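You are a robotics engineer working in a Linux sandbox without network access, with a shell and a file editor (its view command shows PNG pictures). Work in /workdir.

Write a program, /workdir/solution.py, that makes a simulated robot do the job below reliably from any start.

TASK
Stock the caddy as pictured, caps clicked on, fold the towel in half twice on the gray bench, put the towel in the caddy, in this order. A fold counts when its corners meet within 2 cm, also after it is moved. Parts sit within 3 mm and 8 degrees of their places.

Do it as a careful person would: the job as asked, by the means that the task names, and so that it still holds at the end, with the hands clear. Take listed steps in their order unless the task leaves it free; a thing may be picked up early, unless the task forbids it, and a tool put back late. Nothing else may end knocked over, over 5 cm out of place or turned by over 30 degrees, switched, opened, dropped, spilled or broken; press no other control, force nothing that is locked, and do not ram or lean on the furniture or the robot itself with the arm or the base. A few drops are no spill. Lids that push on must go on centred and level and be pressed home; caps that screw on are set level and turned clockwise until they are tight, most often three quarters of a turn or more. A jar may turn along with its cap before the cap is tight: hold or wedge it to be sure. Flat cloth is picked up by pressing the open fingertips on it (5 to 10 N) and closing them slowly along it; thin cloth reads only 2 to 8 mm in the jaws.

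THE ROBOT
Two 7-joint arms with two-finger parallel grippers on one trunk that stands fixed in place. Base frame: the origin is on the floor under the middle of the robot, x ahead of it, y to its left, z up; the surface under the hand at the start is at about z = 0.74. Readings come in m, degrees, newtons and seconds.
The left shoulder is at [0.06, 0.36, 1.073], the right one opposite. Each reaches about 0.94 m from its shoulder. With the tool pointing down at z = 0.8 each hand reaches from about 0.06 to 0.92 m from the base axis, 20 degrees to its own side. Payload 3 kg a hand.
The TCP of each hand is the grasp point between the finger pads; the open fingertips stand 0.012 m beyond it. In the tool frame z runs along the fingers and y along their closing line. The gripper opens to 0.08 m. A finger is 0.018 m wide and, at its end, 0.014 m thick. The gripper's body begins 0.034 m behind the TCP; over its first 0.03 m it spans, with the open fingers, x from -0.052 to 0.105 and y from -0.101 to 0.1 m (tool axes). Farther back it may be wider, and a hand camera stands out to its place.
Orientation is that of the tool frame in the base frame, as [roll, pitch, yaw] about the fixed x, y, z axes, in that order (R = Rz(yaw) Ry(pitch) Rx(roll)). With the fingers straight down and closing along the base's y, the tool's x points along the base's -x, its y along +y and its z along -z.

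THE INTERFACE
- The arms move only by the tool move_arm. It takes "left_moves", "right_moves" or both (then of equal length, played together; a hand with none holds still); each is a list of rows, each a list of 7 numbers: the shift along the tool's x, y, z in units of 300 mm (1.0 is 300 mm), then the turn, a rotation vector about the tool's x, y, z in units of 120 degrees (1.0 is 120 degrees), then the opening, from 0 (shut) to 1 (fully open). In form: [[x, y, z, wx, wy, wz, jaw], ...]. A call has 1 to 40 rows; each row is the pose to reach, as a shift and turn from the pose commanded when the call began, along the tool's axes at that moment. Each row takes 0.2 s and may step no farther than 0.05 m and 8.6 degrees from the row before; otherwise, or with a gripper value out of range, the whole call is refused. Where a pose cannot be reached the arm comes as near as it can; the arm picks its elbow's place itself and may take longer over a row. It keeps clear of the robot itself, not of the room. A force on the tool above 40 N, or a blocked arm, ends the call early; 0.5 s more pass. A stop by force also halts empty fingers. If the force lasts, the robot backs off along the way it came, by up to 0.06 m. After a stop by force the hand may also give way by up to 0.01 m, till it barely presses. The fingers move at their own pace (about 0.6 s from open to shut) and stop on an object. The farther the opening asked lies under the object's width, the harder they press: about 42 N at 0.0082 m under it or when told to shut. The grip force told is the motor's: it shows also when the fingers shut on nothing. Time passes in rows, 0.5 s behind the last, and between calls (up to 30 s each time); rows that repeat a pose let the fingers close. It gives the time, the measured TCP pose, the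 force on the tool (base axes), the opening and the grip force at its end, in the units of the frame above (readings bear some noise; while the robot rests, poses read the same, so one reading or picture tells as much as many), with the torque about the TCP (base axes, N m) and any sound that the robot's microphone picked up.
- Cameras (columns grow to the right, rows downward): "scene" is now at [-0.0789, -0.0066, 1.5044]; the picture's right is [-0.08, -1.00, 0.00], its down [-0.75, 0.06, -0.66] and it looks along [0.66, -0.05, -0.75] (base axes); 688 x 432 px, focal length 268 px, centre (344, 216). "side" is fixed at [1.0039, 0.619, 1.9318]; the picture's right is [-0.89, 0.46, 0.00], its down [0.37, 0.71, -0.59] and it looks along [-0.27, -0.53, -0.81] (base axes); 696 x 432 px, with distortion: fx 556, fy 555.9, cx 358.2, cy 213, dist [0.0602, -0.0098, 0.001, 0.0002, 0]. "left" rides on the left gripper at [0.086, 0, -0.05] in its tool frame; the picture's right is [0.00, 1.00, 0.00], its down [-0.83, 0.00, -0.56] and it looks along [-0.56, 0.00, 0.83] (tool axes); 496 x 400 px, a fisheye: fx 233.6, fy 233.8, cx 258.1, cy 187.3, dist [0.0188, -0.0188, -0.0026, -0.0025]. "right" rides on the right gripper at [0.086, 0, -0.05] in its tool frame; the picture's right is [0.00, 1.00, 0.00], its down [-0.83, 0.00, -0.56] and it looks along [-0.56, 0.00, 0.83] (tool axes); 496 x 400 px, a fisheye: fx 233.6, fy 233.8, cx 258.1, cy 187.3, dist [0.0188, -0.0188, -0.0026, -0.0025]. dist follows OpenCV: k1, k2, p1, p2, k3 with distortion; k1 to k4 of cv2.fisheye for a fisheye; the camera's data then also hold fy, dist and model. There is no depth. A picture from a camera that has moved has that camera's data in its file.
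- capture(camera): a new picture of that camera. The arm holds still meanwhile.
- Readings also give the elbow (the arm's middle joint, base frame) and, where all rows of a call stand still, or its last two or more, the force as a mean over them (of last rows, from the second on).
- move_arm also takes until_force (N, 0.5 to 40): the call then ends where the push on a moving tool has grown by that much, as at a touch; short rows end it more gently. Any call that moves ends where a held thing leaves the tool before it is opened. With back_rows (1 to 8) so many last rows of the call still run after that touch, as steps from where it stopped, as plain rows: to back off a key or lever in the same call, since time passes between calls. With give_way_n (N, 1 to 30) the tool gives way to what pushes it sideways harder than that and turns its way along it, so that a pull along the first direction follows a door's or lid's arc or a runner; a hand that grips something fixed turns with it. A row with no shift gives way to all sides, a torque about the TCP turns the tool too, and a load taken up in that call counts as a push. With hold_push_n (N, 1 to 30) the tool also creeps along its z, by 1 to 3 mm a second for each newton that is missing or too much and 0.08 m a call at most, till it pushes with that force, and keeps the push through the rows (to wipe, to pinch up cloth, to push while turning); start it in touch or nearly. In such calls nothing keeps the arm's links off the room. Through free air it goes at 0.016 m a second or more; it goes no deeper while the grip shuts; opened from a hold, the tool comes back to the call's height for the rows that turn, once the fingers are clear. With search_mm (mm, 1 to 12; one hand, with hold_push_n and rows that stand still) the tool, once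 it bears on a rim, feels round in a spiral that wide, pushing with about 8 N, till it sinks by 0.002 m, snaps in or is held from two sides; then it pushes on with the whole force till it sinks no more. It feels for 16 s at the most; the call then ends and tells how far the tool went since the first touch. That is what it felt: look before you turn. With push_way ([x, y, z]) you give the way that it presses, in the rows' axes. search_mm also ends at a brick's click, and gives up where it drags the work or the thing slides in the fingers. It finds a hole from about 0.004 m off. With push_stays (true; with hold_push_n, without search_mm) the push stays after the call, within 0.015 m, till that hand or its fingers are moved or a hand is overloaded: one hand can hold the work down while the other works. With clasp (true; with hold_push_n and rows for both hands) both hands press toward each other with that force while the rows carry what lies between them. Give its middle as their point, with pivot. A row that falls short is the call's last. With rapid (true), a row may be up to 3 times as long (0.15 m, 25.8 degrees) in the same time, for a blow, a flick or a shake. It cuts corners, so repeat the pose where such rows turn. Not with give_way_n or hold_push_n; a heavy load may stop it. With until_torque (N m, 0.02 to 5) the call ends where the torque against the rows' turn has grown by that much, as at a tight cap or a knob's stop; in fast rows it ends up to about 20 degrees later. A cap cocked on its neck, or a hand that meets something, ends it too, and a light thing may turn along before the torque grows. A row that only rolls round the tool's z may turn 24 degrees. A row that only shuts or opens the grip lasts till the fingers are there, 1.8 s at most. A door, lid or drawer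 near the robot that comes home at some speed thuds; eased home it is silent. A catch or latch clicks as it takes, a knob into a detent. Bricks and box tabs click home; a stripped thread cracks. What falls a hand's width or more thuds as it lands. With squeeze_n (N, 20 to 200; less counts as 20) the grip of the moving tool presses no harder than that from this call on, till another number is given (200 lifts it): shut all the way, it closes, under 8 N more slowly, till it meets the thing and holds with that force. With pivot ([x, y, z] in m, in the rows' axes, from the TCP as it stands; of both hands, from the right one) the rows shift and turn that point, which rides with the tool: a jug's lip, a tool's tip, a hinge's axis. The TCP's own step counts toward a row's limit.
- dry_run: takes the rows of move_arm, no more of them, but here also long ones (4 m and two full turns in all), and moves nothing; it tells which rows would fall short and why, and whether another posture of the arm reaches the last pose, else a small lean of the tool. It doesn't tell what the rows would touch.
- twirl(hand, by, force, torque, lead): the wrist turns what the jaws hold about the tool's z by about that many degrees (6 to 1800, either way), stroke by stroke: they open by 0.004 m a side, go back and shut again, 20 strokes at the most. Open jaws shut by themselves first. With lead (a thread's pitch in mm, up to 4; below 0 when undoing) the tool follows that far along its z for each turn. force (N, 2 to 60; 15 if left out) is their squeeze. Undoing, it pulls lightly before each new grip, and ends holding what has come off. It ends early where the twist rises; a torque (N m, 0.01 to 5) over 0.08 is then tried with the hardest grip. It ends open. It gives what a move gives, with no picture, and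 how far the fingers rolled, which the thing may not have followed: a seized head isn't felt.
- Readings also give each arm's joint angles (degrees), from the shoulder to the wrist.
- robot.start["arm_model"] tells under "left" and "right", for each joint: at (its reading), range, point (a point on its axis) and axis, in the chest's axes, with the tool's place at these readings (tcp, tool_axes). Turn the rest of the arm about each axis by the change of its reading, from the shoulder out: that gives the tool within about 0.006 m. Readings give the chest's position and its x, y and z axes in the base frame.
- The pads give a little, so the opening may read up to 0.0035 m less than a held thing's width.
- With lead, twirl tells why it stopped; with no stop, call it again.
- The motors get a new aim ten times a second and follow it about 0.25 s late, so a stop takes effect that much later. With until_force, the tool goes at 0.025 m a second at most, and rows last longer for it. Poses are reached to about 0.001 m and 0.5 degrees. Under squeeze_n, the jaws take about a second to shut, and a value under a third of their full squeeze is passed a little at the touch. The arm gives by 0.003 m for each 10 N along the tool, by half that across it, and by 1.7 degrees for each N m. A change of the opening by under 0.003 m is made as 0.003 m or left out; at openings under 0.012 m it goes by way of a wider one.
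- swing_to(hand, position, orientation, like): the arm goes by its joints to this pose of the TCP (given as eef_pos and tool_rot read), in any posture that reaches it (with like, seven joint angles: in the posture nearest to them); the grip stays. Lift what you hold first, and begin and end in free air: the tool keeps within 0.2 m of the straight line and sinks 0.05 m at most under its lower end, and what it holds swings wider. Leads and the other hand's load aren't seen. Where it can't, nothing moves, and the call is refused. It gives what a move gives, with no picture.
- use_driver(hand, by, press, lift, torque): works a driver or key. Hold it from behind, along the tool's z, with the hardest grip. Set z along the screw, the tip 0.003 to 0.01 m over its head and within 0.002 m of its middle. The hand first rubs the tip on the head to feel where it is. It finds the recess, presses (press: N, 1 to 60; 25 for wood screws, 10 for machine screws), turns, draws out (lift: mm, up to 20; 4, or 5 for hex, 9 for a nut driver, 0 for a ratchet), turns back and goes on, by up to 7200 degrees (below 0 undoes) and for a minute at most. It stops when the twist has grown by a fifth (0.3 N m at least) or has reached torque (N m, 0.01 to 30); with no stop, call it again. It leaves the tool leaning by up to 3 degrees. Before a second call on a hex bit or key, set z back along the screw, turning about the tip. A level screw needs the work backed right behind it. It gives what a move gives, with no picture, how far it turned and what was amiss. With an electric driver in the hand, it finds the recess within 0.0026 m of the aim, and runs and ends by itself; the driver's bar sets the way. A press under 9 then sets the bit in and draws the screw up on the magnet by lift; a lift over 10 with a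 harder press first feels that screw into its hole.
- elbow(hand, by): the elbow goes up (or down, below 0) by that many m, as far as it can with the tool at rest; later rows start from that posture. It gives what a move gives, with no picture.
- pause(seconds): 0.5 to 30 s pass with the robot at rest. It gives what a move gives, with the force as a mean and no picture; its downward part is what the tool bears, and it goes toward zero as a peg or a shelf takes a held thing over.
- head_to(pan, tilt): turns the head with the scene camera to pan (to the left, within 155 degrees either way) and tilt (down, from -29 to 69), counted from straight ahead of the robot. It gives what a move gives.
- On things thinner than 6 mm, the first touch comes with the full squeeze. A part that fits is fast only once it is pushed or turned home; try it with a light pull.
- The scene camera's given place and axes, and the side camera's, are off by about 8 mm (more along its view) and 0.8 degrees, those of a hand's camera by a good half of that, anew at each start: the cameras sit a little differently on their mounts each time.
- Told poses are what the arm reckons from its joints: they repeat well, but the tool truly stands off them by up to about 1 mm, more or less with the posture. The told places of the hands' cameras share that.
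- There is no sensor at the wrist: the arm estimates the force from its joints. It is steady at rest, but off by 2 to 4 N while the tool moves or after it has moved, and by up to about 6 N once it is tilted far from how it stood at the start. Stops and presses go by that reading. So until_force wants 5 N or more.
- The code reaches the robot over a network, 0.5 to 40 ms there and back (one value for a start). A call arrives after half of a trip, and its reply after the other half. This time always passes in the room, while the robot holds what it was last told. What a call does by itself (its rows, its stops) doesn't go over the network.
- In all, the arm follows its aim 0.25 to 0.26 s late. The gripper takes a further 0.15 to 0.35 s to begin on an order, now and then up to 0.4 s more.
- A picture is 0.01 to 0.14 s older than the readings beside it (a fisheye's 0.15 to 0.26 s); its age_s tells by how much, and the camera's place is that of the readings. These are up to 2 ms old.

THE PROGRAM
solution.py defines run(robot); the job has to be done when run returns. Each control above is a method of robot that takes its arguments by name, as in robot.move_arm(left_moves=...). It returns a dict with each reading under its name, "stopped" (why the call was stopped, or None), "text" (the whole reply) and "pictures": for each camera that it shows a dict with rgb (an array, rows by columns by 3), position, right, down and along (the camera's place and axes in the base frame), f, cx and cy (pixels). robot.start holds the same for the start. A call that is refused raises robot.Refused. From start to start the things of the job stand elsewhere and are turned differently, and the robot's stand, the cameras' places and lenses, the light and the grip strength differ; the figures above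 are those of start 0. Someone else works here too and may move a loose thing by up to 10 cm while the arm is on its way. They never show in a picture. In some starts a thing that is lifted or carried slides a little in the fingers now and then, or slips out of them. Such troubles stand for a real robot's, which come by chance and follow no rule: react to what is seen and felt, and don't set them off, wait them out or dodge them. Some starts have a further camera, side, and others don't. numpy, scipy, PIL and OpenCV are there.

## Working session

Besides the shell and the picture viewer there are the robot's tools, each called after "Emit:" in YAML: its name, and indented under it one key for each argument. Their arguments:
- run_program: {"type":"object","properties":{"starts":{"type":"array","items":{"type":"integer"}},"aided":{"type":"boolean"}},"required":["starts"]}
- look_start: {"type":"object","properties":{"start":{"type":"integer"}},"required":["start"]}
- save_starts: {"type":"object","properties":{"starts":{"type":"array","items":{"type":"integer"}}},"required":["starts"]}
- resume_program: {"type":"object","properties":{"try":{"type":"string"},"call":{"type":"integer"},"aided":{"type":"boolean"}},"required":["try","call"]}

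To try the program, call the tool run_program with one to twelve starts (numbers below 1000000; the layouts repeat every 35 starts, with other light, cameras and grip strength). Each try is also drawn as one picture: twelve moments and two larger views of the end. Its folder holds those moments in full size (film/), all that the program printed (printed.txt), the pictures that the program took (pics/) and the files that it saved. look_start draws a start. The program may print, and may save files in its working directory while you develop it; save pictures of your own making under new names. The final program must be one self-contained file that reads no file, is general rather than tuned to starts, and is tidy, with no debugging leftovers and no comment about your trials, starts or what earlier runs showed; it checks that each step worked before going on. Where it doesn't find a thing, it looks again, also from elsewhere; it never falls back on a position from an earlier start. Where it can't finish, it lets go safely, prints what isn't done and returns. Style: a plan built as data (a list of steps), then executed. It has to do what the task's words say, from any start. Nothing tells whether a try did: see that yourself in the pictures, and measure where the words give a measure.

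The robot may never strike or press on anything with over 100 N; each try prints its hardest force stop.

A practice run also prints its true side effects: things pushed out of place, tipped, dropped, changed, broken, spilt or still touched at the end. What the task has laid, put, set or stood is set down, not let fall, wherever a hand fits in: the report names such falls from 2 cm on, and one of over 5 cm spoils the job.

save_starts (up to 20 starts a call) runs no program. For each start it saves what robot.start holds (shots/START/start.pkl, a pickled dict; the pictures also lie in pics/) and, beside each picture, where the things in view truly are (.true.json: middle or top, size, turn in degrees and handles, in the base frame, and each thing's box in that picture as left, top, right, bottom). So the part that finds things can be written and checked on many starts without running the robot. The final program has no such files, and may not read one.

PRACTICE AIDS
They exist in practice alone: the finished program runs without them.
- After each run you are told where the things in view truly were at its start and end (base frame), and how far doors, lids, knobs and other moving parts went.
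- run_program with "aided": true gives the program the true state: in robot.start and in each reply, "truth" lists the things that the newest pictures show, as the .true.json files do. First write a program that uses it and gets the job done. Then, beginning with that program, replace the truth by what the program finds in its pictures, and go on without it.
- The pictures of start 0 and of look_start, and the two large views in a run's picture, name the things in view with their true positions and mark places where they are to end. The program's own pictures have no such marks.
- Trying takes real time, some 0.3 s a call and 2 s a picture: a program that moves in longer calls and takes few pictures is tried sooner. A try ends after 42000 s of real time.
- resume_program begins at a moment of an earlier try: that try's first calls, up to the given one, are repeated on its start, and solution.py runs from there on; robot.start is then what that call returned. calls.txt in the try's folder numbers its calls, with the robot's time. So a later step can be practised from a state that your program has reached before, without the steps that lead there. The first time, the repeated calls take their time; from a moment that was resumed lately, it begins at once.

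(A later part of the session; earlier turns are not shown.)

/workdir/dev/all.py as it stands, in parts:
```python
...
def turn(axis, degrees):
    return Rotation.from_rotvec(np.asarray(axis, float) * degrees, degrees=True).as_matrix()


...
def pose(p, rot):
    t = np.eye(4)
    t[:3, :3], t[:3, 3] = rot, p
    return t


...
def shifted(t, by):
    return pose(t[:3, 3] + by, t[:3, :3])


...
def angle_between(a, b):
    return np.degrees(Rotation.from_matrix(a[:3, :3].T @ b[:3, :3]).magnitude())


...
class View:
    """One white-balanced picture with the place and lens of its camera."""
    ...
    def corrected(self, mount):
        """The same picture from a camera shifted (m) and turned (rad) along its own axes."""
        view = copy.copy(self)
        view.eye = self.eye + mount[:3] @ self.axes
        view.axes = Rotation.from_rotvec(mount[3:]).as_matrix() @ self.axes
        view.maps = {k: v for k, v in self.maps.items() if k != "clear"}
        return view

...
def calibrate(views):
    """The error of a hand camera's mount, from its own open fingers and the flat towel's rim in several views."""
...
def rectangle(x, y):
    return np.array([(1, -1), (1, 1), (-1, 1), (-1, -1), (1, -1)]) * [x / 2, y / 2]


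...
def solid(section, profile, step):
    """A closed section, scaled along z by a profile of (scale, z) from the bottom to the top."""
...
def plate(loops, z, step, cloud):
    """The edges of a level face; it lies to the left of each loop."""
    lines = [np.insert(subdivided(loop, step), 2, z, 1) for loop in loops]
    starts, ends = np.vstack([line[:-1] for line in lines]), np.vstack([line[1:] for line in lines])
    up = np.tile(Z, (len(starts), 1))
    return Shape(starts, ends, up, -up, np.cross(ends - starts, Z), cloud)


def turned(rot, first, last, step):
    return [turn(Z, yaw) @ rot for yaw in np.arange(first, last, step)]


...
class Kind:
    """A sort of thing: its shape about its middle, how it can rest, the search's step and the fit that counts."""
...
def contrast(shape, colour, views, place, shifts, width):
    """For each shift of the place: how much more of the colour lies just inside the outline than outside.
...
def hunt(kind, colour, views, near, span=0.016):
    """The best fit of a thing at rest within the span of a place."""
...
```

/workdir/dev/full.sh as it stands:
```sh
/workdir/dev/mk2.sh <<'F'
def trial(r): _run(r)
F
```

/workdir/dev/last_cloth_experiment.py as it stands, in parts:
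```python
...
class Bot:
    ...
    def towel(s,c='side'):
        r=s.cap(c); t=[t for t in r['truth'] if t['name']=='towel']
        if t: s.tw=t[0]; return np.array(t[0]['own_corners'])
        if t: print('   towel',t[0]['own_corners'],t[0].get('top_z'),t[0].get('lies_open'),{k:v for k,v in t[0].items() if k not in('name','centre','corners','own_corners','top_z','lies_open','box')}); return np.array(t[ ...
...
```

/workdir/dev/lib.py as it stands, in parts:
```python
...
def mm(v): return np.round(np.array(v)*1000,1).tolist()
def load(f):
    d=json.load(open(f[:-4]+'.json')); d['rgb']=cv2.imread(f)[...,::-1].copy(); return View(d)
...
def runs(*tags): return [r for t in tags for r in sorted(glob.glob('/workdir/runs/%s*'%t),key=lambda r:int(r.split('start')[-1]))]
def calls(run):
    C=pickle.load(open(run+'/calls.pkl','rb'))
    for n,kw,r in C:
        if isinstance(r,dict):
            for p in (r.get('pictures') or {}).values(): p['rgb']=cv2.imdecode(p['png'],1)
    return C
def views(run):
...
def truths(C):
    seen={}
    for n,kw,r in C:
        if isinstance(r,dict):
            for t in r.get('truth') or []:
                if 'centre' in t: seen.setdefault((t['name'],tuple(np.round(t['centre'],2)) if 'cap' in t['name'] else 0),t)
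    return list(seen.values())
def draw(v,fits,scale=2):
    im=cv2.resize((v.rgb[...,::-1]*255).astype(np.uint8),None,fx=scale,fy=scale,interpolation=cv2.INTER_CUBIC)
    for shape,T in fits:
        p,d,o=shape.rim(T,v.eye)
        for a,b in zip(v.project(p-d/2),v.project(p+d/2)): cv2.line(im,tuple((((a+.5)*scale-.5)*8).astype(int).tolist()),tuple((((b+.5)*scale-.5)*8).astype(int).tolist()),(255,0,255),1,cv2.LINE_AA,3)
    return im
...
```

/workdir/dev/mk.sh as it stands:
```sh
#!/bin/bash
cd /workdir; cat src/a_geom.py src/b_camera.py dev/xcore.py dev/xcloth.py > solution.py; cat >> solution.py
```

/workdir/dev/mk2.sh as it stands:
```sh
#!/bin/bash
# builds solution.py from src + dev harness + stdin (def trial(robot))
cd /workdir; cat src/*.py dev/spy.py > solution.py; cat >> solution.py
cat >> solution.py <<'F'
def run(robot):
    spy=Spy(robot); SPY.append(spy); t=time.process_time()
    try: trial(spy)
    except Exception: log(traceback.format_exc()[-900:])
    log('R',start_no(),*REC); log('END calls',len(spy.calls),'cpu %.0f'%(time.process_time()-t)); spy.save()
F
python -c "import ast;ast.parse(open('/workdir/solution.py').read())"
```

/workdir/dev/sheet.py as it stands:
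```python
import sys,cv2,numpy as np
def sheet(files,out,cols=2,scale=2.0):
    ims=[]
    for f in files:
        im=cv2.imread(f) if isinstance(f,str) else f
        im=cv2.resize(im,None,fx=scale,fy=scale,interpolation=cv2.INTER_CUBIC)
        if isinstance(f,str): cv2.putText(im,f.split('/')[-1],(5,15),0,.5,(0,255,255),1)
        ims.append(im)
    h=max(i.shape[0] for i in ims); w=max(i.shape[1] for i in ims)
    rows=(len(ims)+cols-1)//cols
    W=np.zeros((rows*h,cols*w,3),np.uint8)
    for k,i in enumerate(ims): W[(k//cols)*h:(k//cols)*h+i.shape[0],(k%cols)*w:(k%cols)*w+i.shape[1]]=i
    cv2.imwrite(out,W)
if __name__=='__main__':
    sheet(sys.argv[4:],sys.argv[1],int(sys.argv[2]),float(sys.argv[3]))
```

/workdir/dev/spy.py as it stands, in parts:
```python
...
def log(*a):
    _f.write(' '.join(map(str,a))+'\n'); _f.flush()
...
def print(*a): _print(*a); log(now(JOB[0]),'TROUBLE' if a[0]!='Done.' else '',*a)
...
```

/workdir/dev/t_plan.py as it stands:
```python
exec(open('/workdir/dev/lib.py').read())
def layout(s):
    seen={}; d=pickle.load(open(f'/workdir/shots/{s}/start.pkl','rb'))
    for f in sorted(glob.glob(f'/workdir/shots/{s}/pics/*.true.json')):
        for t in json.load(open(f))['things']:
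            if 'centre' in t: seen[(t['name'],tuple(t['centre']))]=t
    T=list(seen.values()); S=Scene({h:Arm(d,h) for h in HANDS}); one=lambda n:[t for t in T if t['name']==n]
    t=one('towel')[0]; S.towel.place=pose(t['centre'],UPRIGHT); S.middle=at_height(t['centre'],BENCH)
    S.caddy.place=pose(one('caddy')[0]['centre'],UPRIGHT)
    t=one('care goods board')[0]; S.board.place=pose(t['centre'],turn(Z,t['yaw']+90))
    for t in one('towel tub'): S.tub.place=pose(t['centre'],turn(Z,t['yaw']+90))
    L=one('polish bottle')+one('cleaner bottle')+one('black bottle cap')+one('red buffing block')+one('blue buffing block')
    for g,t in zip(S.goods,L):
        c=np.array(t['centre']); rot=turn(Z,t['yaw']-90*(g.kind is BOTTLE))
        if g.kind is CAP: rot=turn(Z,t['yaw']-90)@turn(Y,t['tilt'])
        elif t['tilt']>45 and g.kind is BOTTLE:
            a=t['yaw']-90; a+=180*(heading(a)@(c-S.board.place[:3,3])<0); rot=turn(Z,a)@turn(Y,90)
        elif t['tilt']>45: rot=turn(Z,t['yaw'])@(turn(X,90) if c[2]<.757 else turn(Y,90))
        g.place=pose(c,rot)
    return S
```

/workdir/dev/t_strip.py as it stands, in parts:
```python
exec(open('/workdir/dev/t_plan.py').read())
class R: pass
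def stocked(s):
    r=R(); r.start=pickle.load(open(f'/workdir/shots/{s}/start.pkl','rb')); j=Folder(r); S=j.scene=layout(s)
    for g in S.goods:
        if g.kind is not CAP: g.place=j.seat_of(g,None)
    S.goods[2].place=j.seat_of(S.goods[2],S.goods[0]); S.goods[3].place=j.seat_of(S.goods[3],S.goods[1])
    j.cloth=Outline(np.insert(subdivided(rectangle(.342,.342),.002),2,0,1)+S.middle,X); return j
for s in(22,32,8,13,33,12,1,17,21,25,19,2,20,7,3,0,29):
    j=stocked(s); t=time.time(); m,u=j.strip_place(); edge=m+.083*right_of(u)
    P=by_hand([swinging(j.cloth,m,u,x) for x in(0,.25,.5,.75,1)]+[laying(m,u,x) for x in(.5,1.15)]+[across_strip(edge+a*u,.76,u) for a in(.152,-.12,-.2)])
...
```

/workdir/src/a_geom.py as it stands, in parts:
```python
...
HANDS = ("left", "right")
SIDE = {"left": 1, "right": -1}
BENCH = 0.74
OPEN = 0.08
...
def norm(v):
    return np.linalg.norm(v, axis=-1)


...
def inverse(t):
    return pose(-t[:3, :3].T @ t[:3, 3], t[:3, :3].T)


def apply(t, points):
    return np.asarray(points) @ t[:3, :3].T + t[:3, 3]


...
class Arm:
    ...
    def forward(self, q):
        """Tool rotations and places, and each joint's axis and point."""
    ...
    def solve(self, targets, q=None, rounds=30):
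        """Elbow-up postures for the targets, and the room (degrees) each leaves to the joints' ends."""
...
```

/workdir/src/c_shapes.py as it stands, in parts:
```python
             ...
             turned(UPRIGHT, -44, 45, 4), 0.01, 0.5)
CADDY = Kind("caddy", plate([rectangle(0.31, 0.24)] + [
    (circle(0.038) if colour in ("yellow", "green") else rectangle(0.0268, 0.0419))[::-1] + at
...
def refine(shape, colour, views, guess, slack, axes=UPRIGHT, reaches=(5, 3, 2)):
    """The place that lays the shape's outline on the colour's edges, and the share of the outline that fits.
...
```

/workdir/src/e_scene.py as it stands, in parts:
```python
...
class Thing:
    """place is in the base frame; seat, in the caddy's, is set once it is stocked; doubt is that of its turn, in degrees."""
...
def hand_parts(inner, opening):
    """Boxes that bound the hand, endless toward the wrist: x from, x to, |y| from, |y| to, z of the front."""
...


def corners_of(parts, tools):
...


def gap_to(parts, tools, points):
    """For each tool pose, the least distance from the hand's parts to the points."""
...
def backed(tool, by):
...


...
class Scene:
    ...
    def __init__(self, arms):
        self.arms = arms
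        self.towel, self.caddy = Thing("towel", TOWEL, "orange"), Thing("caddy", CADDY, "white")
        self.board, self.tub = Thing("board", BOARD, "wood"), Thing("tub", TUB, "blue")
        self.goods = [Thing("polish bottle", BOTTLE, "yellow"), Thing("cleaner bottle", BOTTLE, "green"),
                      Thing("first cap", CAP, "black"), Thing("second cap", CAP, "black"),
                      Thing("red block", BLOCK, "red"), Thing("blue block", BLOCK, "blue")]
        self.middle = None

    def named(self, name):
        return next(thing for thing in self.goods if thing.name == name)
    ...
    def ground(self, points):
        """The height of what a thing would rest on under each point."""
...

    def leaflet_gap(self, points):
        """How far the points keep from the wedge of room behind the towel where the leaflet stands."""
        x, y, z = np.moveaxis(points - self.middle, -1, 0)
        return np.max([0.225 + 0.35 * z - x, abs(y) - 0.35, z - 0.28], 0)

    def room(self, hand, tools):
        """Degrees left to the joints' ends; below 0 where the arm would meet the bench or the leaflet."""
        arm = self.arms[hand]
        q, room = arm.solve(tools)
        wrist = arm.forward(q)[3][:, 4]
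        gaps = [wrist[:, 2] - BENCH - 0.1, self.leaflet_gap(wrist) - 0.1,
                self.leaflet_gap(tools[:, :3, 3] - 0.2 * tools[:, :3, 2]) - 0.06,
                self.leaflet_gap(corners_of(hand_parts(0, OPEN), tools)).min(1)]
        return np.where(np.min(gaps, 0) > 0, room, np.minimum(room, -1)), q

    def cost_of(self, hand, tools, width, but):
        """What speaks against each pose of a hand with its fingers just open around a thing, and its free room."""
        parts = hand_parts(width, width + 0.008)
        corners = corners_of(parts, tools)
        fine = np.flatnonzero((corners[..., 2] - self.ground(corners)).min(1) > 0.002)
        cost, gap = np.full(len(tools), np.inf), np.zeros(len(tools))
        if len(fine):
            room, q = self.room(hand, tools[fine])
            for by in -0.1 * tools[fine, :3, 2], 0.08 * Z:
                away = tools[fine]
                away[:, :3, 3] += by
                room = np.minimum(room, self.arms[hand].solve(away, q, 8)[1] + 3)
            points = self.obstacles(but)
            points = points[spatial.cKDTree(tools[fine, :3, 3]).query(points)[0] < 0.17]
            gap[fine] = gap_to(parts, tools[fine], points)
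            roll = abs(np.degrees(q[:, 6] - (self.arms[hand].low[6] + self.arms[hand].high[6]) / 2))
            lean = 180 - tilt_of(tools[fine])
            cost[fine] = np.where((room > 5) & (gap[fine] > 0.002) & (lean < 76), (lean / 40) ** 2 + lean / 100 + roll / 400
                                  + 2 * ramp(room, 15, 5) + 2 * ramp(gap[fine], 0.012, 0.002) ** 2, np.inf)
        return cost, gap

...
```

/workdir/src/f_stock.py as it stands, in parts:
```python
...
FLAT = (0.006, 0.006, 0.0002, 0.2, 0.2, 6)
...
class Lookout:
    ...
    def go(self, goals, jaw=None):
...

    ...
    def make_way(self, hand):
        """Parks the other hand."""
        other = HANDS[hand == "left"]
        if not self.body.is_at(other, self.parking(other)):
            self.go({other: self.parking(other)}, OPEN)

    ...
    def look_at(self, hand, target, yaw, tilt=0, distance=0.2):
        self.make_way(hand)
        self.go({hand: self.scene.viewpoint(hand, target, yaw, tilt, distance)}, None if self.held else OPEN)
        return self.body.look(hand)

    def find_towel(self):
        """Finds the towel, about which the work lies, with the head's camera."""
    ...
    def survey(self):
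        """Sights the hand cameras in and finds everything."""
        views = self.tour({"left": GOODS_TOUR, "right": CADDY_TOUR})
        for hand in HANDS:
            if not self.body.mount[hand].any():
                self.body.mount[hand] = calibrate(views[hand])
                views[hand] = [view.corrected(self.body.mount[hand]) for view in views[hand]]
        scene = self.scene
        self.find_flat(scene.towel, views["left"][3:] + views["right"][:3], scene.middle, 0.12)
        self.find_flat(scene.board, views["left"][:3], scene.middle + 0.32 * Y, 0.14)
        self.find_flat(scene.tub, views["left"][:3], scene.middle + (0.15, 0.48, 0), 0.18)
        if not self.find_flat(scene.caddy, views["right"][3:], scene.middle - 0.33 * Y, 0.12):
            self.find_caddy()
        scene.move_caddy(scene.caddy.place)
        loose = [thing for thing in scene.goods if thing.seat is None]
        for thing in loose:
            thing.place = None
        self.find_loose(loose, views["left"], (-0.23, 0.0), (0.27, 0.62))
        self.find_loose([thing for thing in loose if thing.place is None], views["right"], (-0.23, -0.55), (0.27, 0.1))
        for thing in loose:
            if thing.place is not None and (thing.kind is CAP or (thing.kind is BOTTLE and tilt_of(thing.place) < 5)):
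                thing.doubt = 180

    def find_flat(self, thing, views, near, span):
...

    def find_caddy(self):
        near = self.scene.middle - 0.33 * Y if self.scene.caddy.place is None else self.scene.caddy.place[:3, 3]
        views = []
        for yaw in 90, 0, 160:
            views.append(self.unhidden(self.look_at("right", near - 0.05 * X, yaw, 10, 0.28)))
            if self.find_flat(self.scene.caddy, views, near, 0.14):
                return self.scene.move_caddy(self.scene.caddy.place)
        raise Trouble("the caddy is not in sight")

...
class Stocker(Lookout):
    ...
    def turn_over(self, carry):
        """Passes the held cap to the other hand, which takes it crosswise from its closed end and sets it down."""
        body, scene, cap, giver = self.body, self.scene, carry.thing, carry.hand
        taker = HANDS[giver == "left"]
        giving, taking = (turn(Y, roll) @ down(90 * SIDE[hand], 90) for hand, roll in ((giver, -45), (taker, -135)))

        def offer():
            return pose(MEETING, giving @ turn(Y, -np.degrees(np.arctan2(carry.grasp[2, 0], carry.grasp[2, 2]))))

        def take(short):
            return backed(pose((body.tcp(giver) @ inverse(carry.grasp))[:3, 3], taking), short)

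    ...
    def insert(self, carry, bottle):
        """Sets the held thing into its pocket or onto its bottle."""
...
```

```bash
cd /workdir; cat > dev/t_leaf.py <<'E'
exec(open('/workdir/dev/lib.py').read())
K=Kind("leaflet",plate([rectangle(0.282,0.42)],0,0.01,solid(rectangle(0.282,0.42),[(1,-.001),(1,.001)],.03).cloud),turned(turn(Y,-70),-24,25,4),0.012,.3)
ims=[]
for run in runs('050'):
    V,C=views(run); T=truths(C); l=[t for t in T if t['name']=='care kit leaflet'][0]; tw=[t for t in T if t['name']=='towel'][0]
    S=[View(r['pictures']['scene']) for n,kw,r in C if n=='capture' and kw['camera']=='scene'][:1]
    L=[v for v in V if v.hand=='left'][:6]; Rr=[v for v in V if v.hand=='right'][:6]
    if len(ims)<8:
        rot=turn(Z,l['yaw']+90); P=pose(l['centre']+rot@(-.048,0,0),rot@turn(Y,-70))
        ims+=[cv2.resize(draw(v,[(K.shape,P)],1),(496,400))[...,::-1] for v in(S[0],Rr[0],Rr[1],L[5])]
sheet(ims,'/workdir/dev/a.png',4,.9)
E
python dev/t_leaf.py
```

```text
(no output)
```

View /workdir/dev/a.png

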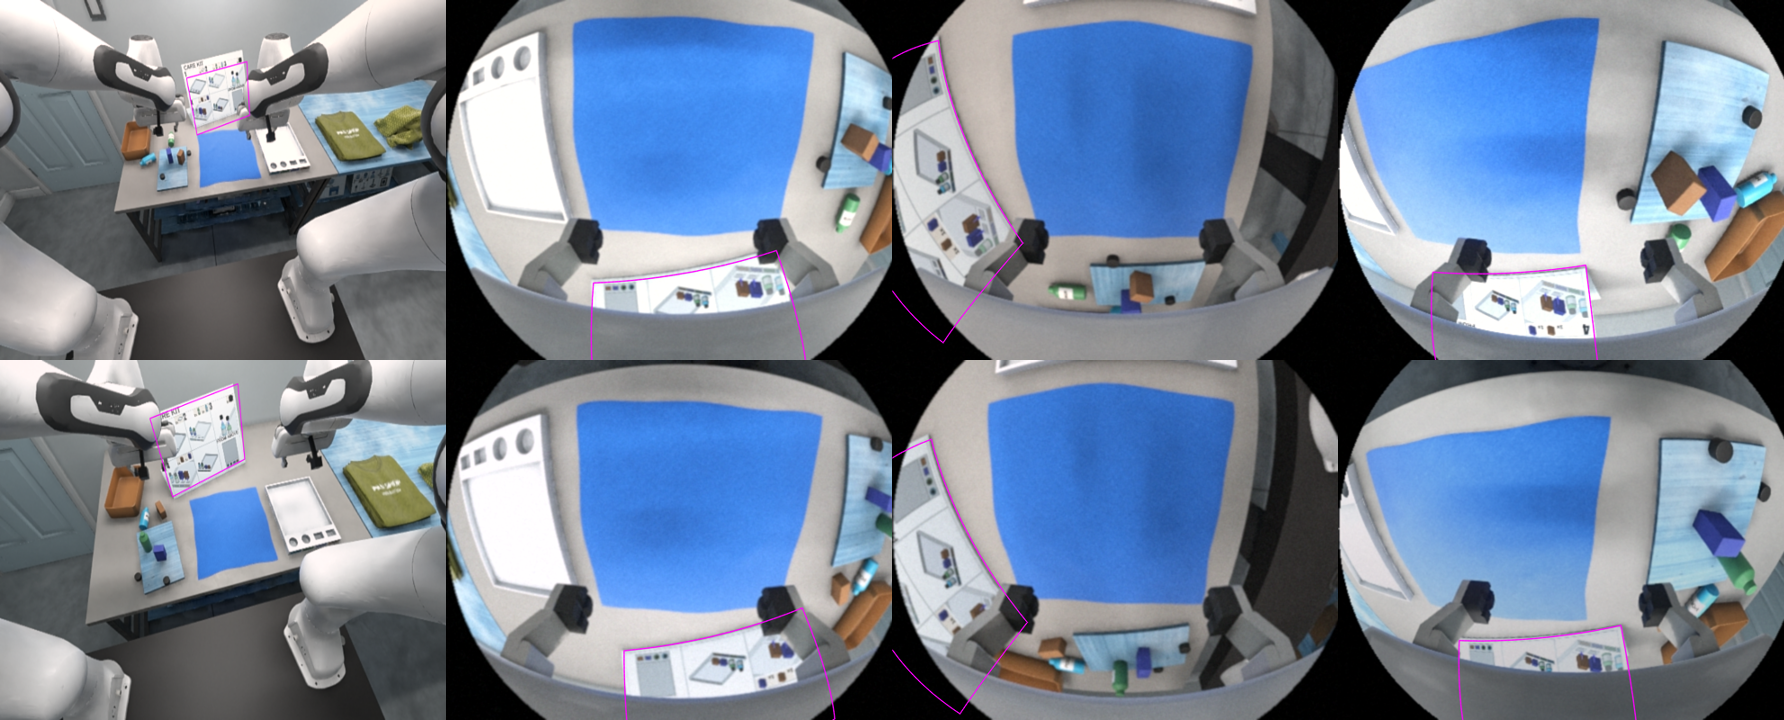

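```bash
cd /workdir; cat > dev/t_leaf.py <<'E'
exec(open('/workdir/dev/lib.py').read())
K=Kind("leaflet",plate([rectangle(0.282,0.42)],0,0.01,solid(rectangle(0.282,0.42),[(1,-.001),(1,.001)],.03).cloud),turned(turn(Y,-70),-24,25,4),0.012,.3)
for run in runs('040','041','045','046','047','048','049','050'):
    V,C=views(run); T=truths(C); l=[t for t in T if t['name']=='care kit leaflet'][0]; tw=[t for t in T if t['name']=='towel'][0]
    L=[v for v in V if v.hand=='left'][:6]; Rr=[v for v in V if v.hand=='right'][:6]
    if len(L)<6: continue
    ml,mr=calibrate(L),calibrate(Rr); L=[v.corrected(ml) for v in L]; Rr=[v.corrected(mr) for v in Rr]
    rot=turn(Z,l['yaw']+90); P=pose(l['centre']+rot@(-.048,0,0),rot@turn(Y,-70)); t=time.time()
    Q,q=hunt(K,'white',Rr[:3]+L[3:],np.array(tw['centre'])+(.3,0,0),.15)
    print(run[-11:],'q%.2f'%q,mm((Q[:3,3]-P[:3,3])@rot),'%.1f'%angle_between(P,Q),'%.1fs'%(time.time()-t))
E
python dev/t_leaf.py | tr -d ' ' | paste - - 
```

```text
040_start79q0.63[7.3,-44.6,-0.1]0.40.4s	040_start94q0.62[7.3,0.3,-0.1]0.80.5s
040_start95q0.46[9.9,114.3,-0.1]0.30.4s	040_start99q0.70[8.2,0.2,-0.0]0.60.4s
40_start102q0.62[5.1,0.1,-0.1]0.80.4s	40_start104q0.78[6.0,0.1,-0.1]0.40.4sTraceback (most recent call last):
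  File "/workdir/dev/t_leaf.py", line 4, in <module>
    V,C=views(run); T=truths(C); l=[t for t in T if t['name']=='care kit leaflet'][0]; tw=[t for t in T if t['name']=='towel'][0]
                                   ~~~~~~~~~~~~~~~~~~~~~~~~~~~~~~~~~~~~~~~~~~~~~~~^^^
IndexError: list index out of range
```

```bash
cd /workdir; cat > dev/t_leaf.py <<'E'
exec(open('/workdir/dev/lib.py').read())
K=Kind("leaflet",plate([rectangle(0.282,0.42)],0,0.01,solid(rectangle(0.282,0.42),[(1,-.001),(1,.001)],.03).cloud),turned(turn(Y,-70),-24,25,3),0.008,.3)
for run in runs('040','041','045','046','047','048','049','050'):
    if not os.path.exists(run+'/calls.pkl'): continue
    V,C=views(run); T=truths(C); l=[t for t in T if t['name']=='care kit leaflet']; tw=[t for t in T if t['name']=='towel']
    L=[v for v in V if v.hand=='left'][:6]; Rr=[v for v in V if v.hand=='right'][:6]
    if len(L)<6 or not l or not tw: continue
    l,tw=l[0],tw[0]
    ml,mr=calibrate(L),calibrate(Rr); L=[v.corrected(ml) for v in L]; Rr=[v.corrected(mr) for v in Rr]
    rot=turn(Z,l['yaw']+90); P=pose(l['centre']+rot@(-.048,0,0),rot@turn(Y,-70)); t=time.time()
    VV=Rr[:3]+L[3:]; Q,q=hunt(K,'white',VV,np.array(tw['centre'])+(.3,0,0),.13)
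    sh=np.outer(np.arange(-.15,.15,.004),Q[:3,1]); Q2=shifted(Q,sh[contrast(K.shape,'white',VV,Q,sh,.005).argmax()])
    print(run[-11:].replace('_start','/'),'q%.2f'%q,np.round((Q[:3,3]-P[:3,3])@rot*1000)[:2].astype(int).tolist(),'%.0f'%((Q2[:3,3]-P[:3,3])@rot[:,1]*1000),'|%.1f'%angle_between(P,Q))
E
python dev/t_leaf.py | tr -d ' ' | paste - - - -
```

```text
040/79q0.71[8,0]-2|0.4	040/94q0.62[7,0]2|0.8	040/95q0.36[7,-94]-0|1.0	040/99q0.70[8,0]2|0.6
40/102q0.62[5,0]-2|0.8	40/104q0.63[7,-98]4|0.3	/046/2q0.66[7,0]2|0.2	/046/5q0.72[9,2]-0|0.2
/046/6q0.76[8,-1]1|0.5	/046/7q0.65[7,71]1|0.4	046/20q0.80[7,-1]1|0.3	/047/0q0.67[8,0]-2|0.9
/047/7q0.63[7,71]1|0.3	/047/9q0.73[5,0]-2|0.3	047/22q0.78[8,0]-2|0.0	047/25q0.77[7,1]-1|0.2
047/31q0.36[-91,91]97|0.1	/048/0q0.69[8,1]-1|0.6	048/10q0.58[7,0]-2|1.0	048/25q0.77[7,1]3|0.1
048/34q0.78[5,1]3|0.2	/049/3q0.83[7,2]4|0.0	049/21q0.59[7,-44]2|0.1	049/22q0.78[8,0]-2|0.1
/050/3q0.83[7,2]4|0.1	/050/8q0.70[9,2]0|0.2	050/12q0.88[8,1]-1|0.1	050/14q0.50[7,-38]0|0.1
050/16q0.66[7,3]1|0.7	050/17q0.76[7,0]-2|0.2	050/18q0.74[8,1]-1|0.6	050/22q0.80[8,0]-2|0.1
050/23q0.64[9,-99]-1|0.5	050/24q0.69[7,0]2|0.2	050/26q0.52[9,116]2|0.4	050/27q0.77[7,-1]1|0.4
```

```bash
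cd /workdir; python - <<'E'
p='src/c_shapes.py'; s=open(p).read()
s=s.replace('''CADDY = Kind("caddy"''','''LEAFLET = Kind("leaflet", plate([rectangle(0.282, 0.42)], 0, 0.01, np.insert(rectangle(0.282, 0.42), 2, 0, 1)),
               turned(turn(Y, -70), -24, 25, 3), 0.008, 0.5)
CADDY = Kind("caddy"''')
open(p,'w').write(s)
p='src/e_scene.py'; s=open(p).read()
s=s.replace('''        self.middle = None

''','''        self.leaflet = Thing("leaflet", LEAFLET, "white")
        self.middle = None
        self.shunned = {hand: [] for hand in HANDS}

''',1)
a=s.index('    def leaflet_gap'); b=s.index('    def cost_of')
s=s[:a]+'''    def leaflet_gap(self, points):
        """How far the points keep from the leaflet; till it is found, from all the room behind the towel."""
        place, half = self.leaflet.place, 0.22
        if place is None:
            place, half = pose(self.middle + 0.225 * X, turn(Y, -70)), 0.35
        local = apply(inverse(place), points)
        return np.max([local[..., 2], abs(local[..., 1]) - half, points[..., 2] - BENCH - 0.28], 0)

    def room(self, hand, tools):
        """Degrees left to the joints' ends; it runs out, too, toward the bench, the leaflet and the robot's body."""
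        arm, parts = self.arms[hand], hand_parts(0, OPEN)
        q, room = arm.solve(tools)
        wrist, flange = arm.forward(q)[3][:, 4], tools[:, :3, 3] - 0.2 * tools[:, :3, 2]
        gaps = [wrist[:, 2] - BENCH - 0.1, self.leaflet_gap(wrist) - 0.1, self.leaflet_gap(flange) - 0.06,
                self.leaflet_gap(corners_of(parts, tools)).min(1) - 0.01]
        if self.leaflet.place is not None:
            gaps.append(gap_to(parts, tools, apply(self.leaflet.place, LEAFLET.shape.middles[::2])) - 0.015)
        for post, radius in (np.zeros(3), 0.14), (self.arms[OTHER[hand]].base, 0.21):
            gaps += [norm((point - post)[:, :2]) - radius for point in (wrist, flange)]
        gap = np.min(gaps, 0)
        return np.minimum(room, np.where(gap > 0, 5 + 500 * gap, 100 * gap - 1)), q

'''+s[b:]
s=s.replace('''        fine = np.flatnonzero((corners[..., 2] - self.ground(corners)).min(1) > 0.002)
''','''        fine = (corners[..., 2] - self.ground(corners)).min(1) > 0.002
        for failed in self.shunned[hand]:
            fine &= (norm(tools[:, :3, 3] - failed[:3, 3]) > 0.03) | (np.sum(tools[:, :3, :3] * failed[:3, :3], (1, 2)) < 2.6)
        fine = np.flatnonzero(fine)
''')
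open(p,'w').write(s)
p='src/a_geom.py'; s=open(p).read()
s=s.replace('''SIDE = {"left": 1, "right": -1}
''','''OTHER = {"left": "right", "right": "left"}
SIDE = {"left": 1, "right": -1}
''')
open(p,'w').write(s)
p='src/f_stock.py'; s=open(p).read()
s=s.replace('other = HANDS[hand == "left"]','other = OTHER[hand]').replace('taker = HANDS[giver == "left"]','taker = OTHER[giver]')
s=s.replace('''        self.find_flat(scene.board,''','''        self.find_leaflet(views["left"][3:] + views["right"][:3])
        self.find_flat(scene.board,''')
s=s.replace('''    def find_caddy(self):''','''    def find_leaflet(self, views):
        """Finds the line of the leaflet's foot, then its ends."""
        place = hunt(LEAFLET, "white", views, self.scene.middle + 0.305 * X, 0.065)[0]
        shifts = np.outer(np.arange(-0.15, 0.15, 0.004), place[:3, 1])
        place = shifted(place, shifts[contrast(LEAFLET.shape, "white", views, place, shifts, 0.005).argmax()])
        place, share = refine(LEAFLET.shape, "white", views, place, FLAT)
        if share > LEAFLET.sure:
            self.scene.leaflet.place = place

    def find_caddy(self):''')
s=s.replace('''        self.make_way(hand)
        self.go({hand: backed(thing.place @ carry.reach, 0.1)}, carry.opening)
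''','''        self.make_way(hand)
        self.scene.shunned[hand].append(thing.place @ carry.reach)
        self.go({hand: backed(thing.place @ carry.reach, 0.1)}, carry.opening)
        self.scene.shunned[hand].pop()
''')
open(p,'w').write(s)
p='dev/t_plan.py'; s=open(p).read()
s=s.replace("    L=one('polish","    for t in LEAF.get(s,[]): rot=turn(Z,t['yaw']+90); S.leaflet.place=pose(t['centre']+rot@(-.041,0,0),rot@turn(Y,-70))\n    L=one('polish")
s=s.replace("def layout(s):","LEAF=json.load(open('/workdir/dev/leaf.json')); LEAF={int(k):v for k,v in LEAF.items()}\ndef layout(s):")
open(p,'w').write(s)
import pickle,glob,json
L={}
for run in glob.glob('runs/*/calls.pkl'):
    k=int(run.split('start')[-1].split('/')[0].split('_')[0])%35
    if k in L: continue
    for n,kw,r in pickle.load(open(run,'rb')):
        if isinstance(r,dict):
            for t in r.get('truth') or []:
                if t['name']=='care kit leaflet': L[k]=[t]
for k in range(35):
    for f in glob.glob(f'/workdir/shots/{k}/pics/*.true.json'):
        for t in json.load(open(f))['things']:
            if t['name']=='care kit leaflet': L[k]=[t]
json.dump(L,open('dev/leaf.json','w')); print(sorted(set(range(35))-set(L)))
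E
sed -i 's/for s in(22,32,8,13,33,12,1,17,21,25,19,2,20,7,3,0,29)/for s in range(35)/' dev/t_strip.py; sed -i 's/\[(h\[0\],j.scene.room(h,np.array(P\[h\]))\[0\].round().astype(int).tolist()) for h in HANDS\].*$/[int(j.scene.room(h,np.array(P[h]))[0].min()) for h in HANDS])/' dev/t_strip.py; python dev/t_strip.py | tr -d ' ' | paste - - -; cat dev/t_plan2.py | head -30
```

```text
[1, 11, 15, 19]
0[0.67-0.12][-40.0,60.0]20[19,17]	1[0.52-0.22][-40.0,40.0]25[30,5]	2[0.57-0.17][-70.0,40.0]30[32,19]
3[0.67-0.17][-70.0,40.0]30[24,33]	4[0.57-0.22][-30.0,40.0]15[17,14]	5[0.57-0.17][-10.0,20.0]15[20,23]
6[0.52-0.22][0.0,80.0]30[35,14]	7[0.62-0.12][-10.0,40.0]15[18,16]	8[0.47-0.17][-20.0,80.0]15[8,8]
9[0.57-0.17][-20.0,20.0]10[17,12]	10[0.57-0.17][-20.0,20.0]10[19,16]	11[0.62-0.12][-70.0,40.0]30[30,23]
12[0.52-0.27][-10.0,40.0]20[16,13]	13[0.47-0.12][-30.0,80.0]20[16,10]	14[0.57-0.17][-30.0,80.0]15[26,11]
15[0.62-0.12][-70.0,60.0]30[28,23]	16[0.52-0.22][-20.0,60.0]10[29,15]	17[0.52-0.12][-10.0,20.0]15[25,19]
18[0.47-0.12][0.0,80.0]15[16,20]	19[0.57-0.22][-50.0,40.0]25[37,12]	20[0.57-0.07][-10.0,0.0]10[17,19]
21[0.52-0.07][-10.0,60.0]35[23,17]	22[0.47-0.27][0.0,60.0]25[16,10]	23[0.57-0.27][-30.0,80.0]20[19,14]
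24[0.52-0.27][-10.0,80.0]10[23,16]	25[0.57-0.27][-30.0,80.0]20[20,17]	26[0.57-0.22][-20.0,80.0]15[28,16]
27[0.57-0.22][-10.0,80.0]15[24,15]	28[0.47-0.17][-10.0,80.0]20[23,12]	29[0.67-0.07][-40.0,20.0]20[23,13]
30[0.52-0.07][-70.0,60.0]35[19,16]	31[0.52-0.22][-10.0,40.0]10[26,14]	32[0.47-0.22][0.0,60.0]35[21,13]
33[0.47-0.07][-30.0,20.0]15[14,7]	34[0.67-0.17][-70.0,40.0]30[25,18]	
t0=__import__('time').time()
exec(open('/workdir/dev/t_plan.py').read()); print('load',time.time()-t0)
for s in map(int,sys.argv[1:]):
    S=layout(s); out=[]; t0=time.time()
    for g in S.goods:
        o=g.name[:3]+':'
        for it in range(5):
            if g.kind is CAP:
                b=S.goods[S.goods.index(g)-2]; seat=shifted(b.place,Z*.0375); goals=lambda spin:[seat@spun(Z,a-spin) for a in range(0,360,15)]
            else:
                seat=S.caddy.place@pose((*POCKETS[g.colour],BAY[2]+g.kind.lift(UPRIGHT)),turn(Z,180 if g.kind is BOTTLE else 90)); goals=lambda spin:[seat]+[seat@spun(Z,180)]*(g.kind is BLOCK)
            opts=[('D',['right'],goals,25),('U',HANDS,S.stage(g,(0,7,-7,14,-14) if g.kind is CAP else (0,)),180),('L',HANDS,S.stage(g,(90,-90,104,-104) if g.kind is CAP else (90,-90)),180),('V',HANDS,S.stage(g,(180,)),180)]
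            for aw,(n,H,G,p) in itertools.product((False,True),opts):
                c=S.plan(g,H,G,p,aw); o+='!'*(aw and c is not None)
                if c: break
            if not c: o+='FAIL'; break
            o+='%s%s(%.0f>%.0f,%.0f)'%(n,c.hand[0],180-tilt_of(g.place@c.grasp),180-tilt_of(c.goal@c.grasp),(c.opening-c.width)*1000)
            g.place=c.goal
            if n=='D': break
            if g.kind is CAP: a=tilt_of(g.place); g.place=pose(g.place[:3,3],turn(Z,bearing(g.place[:3,2]))@turn(Y,90*round(a/90))); g.place[2,3]=.742+g.kind.lift(g.place[:3,:3])
        out.append(o)
    print(s,*out,'%.0fs'%(time.time()-t0),flush=True)
```

```bash
cd /workdir; dev/full.sh; cat > dev/cloth.sh <<'E'
#!/bin/bash
for d in $(ls -d /workdir/runs/$1* | sort -t t -k3 -n); do grep -h "TROUBLE\|Error\|limit at" $d/log.txt | cut -c1-140; grep -h "^R " $d/log.txt | sed 's/\.0//g; s/, /,/g'; done
E
chmod +x dev/cloth.sh
```

```text
(no output)
```

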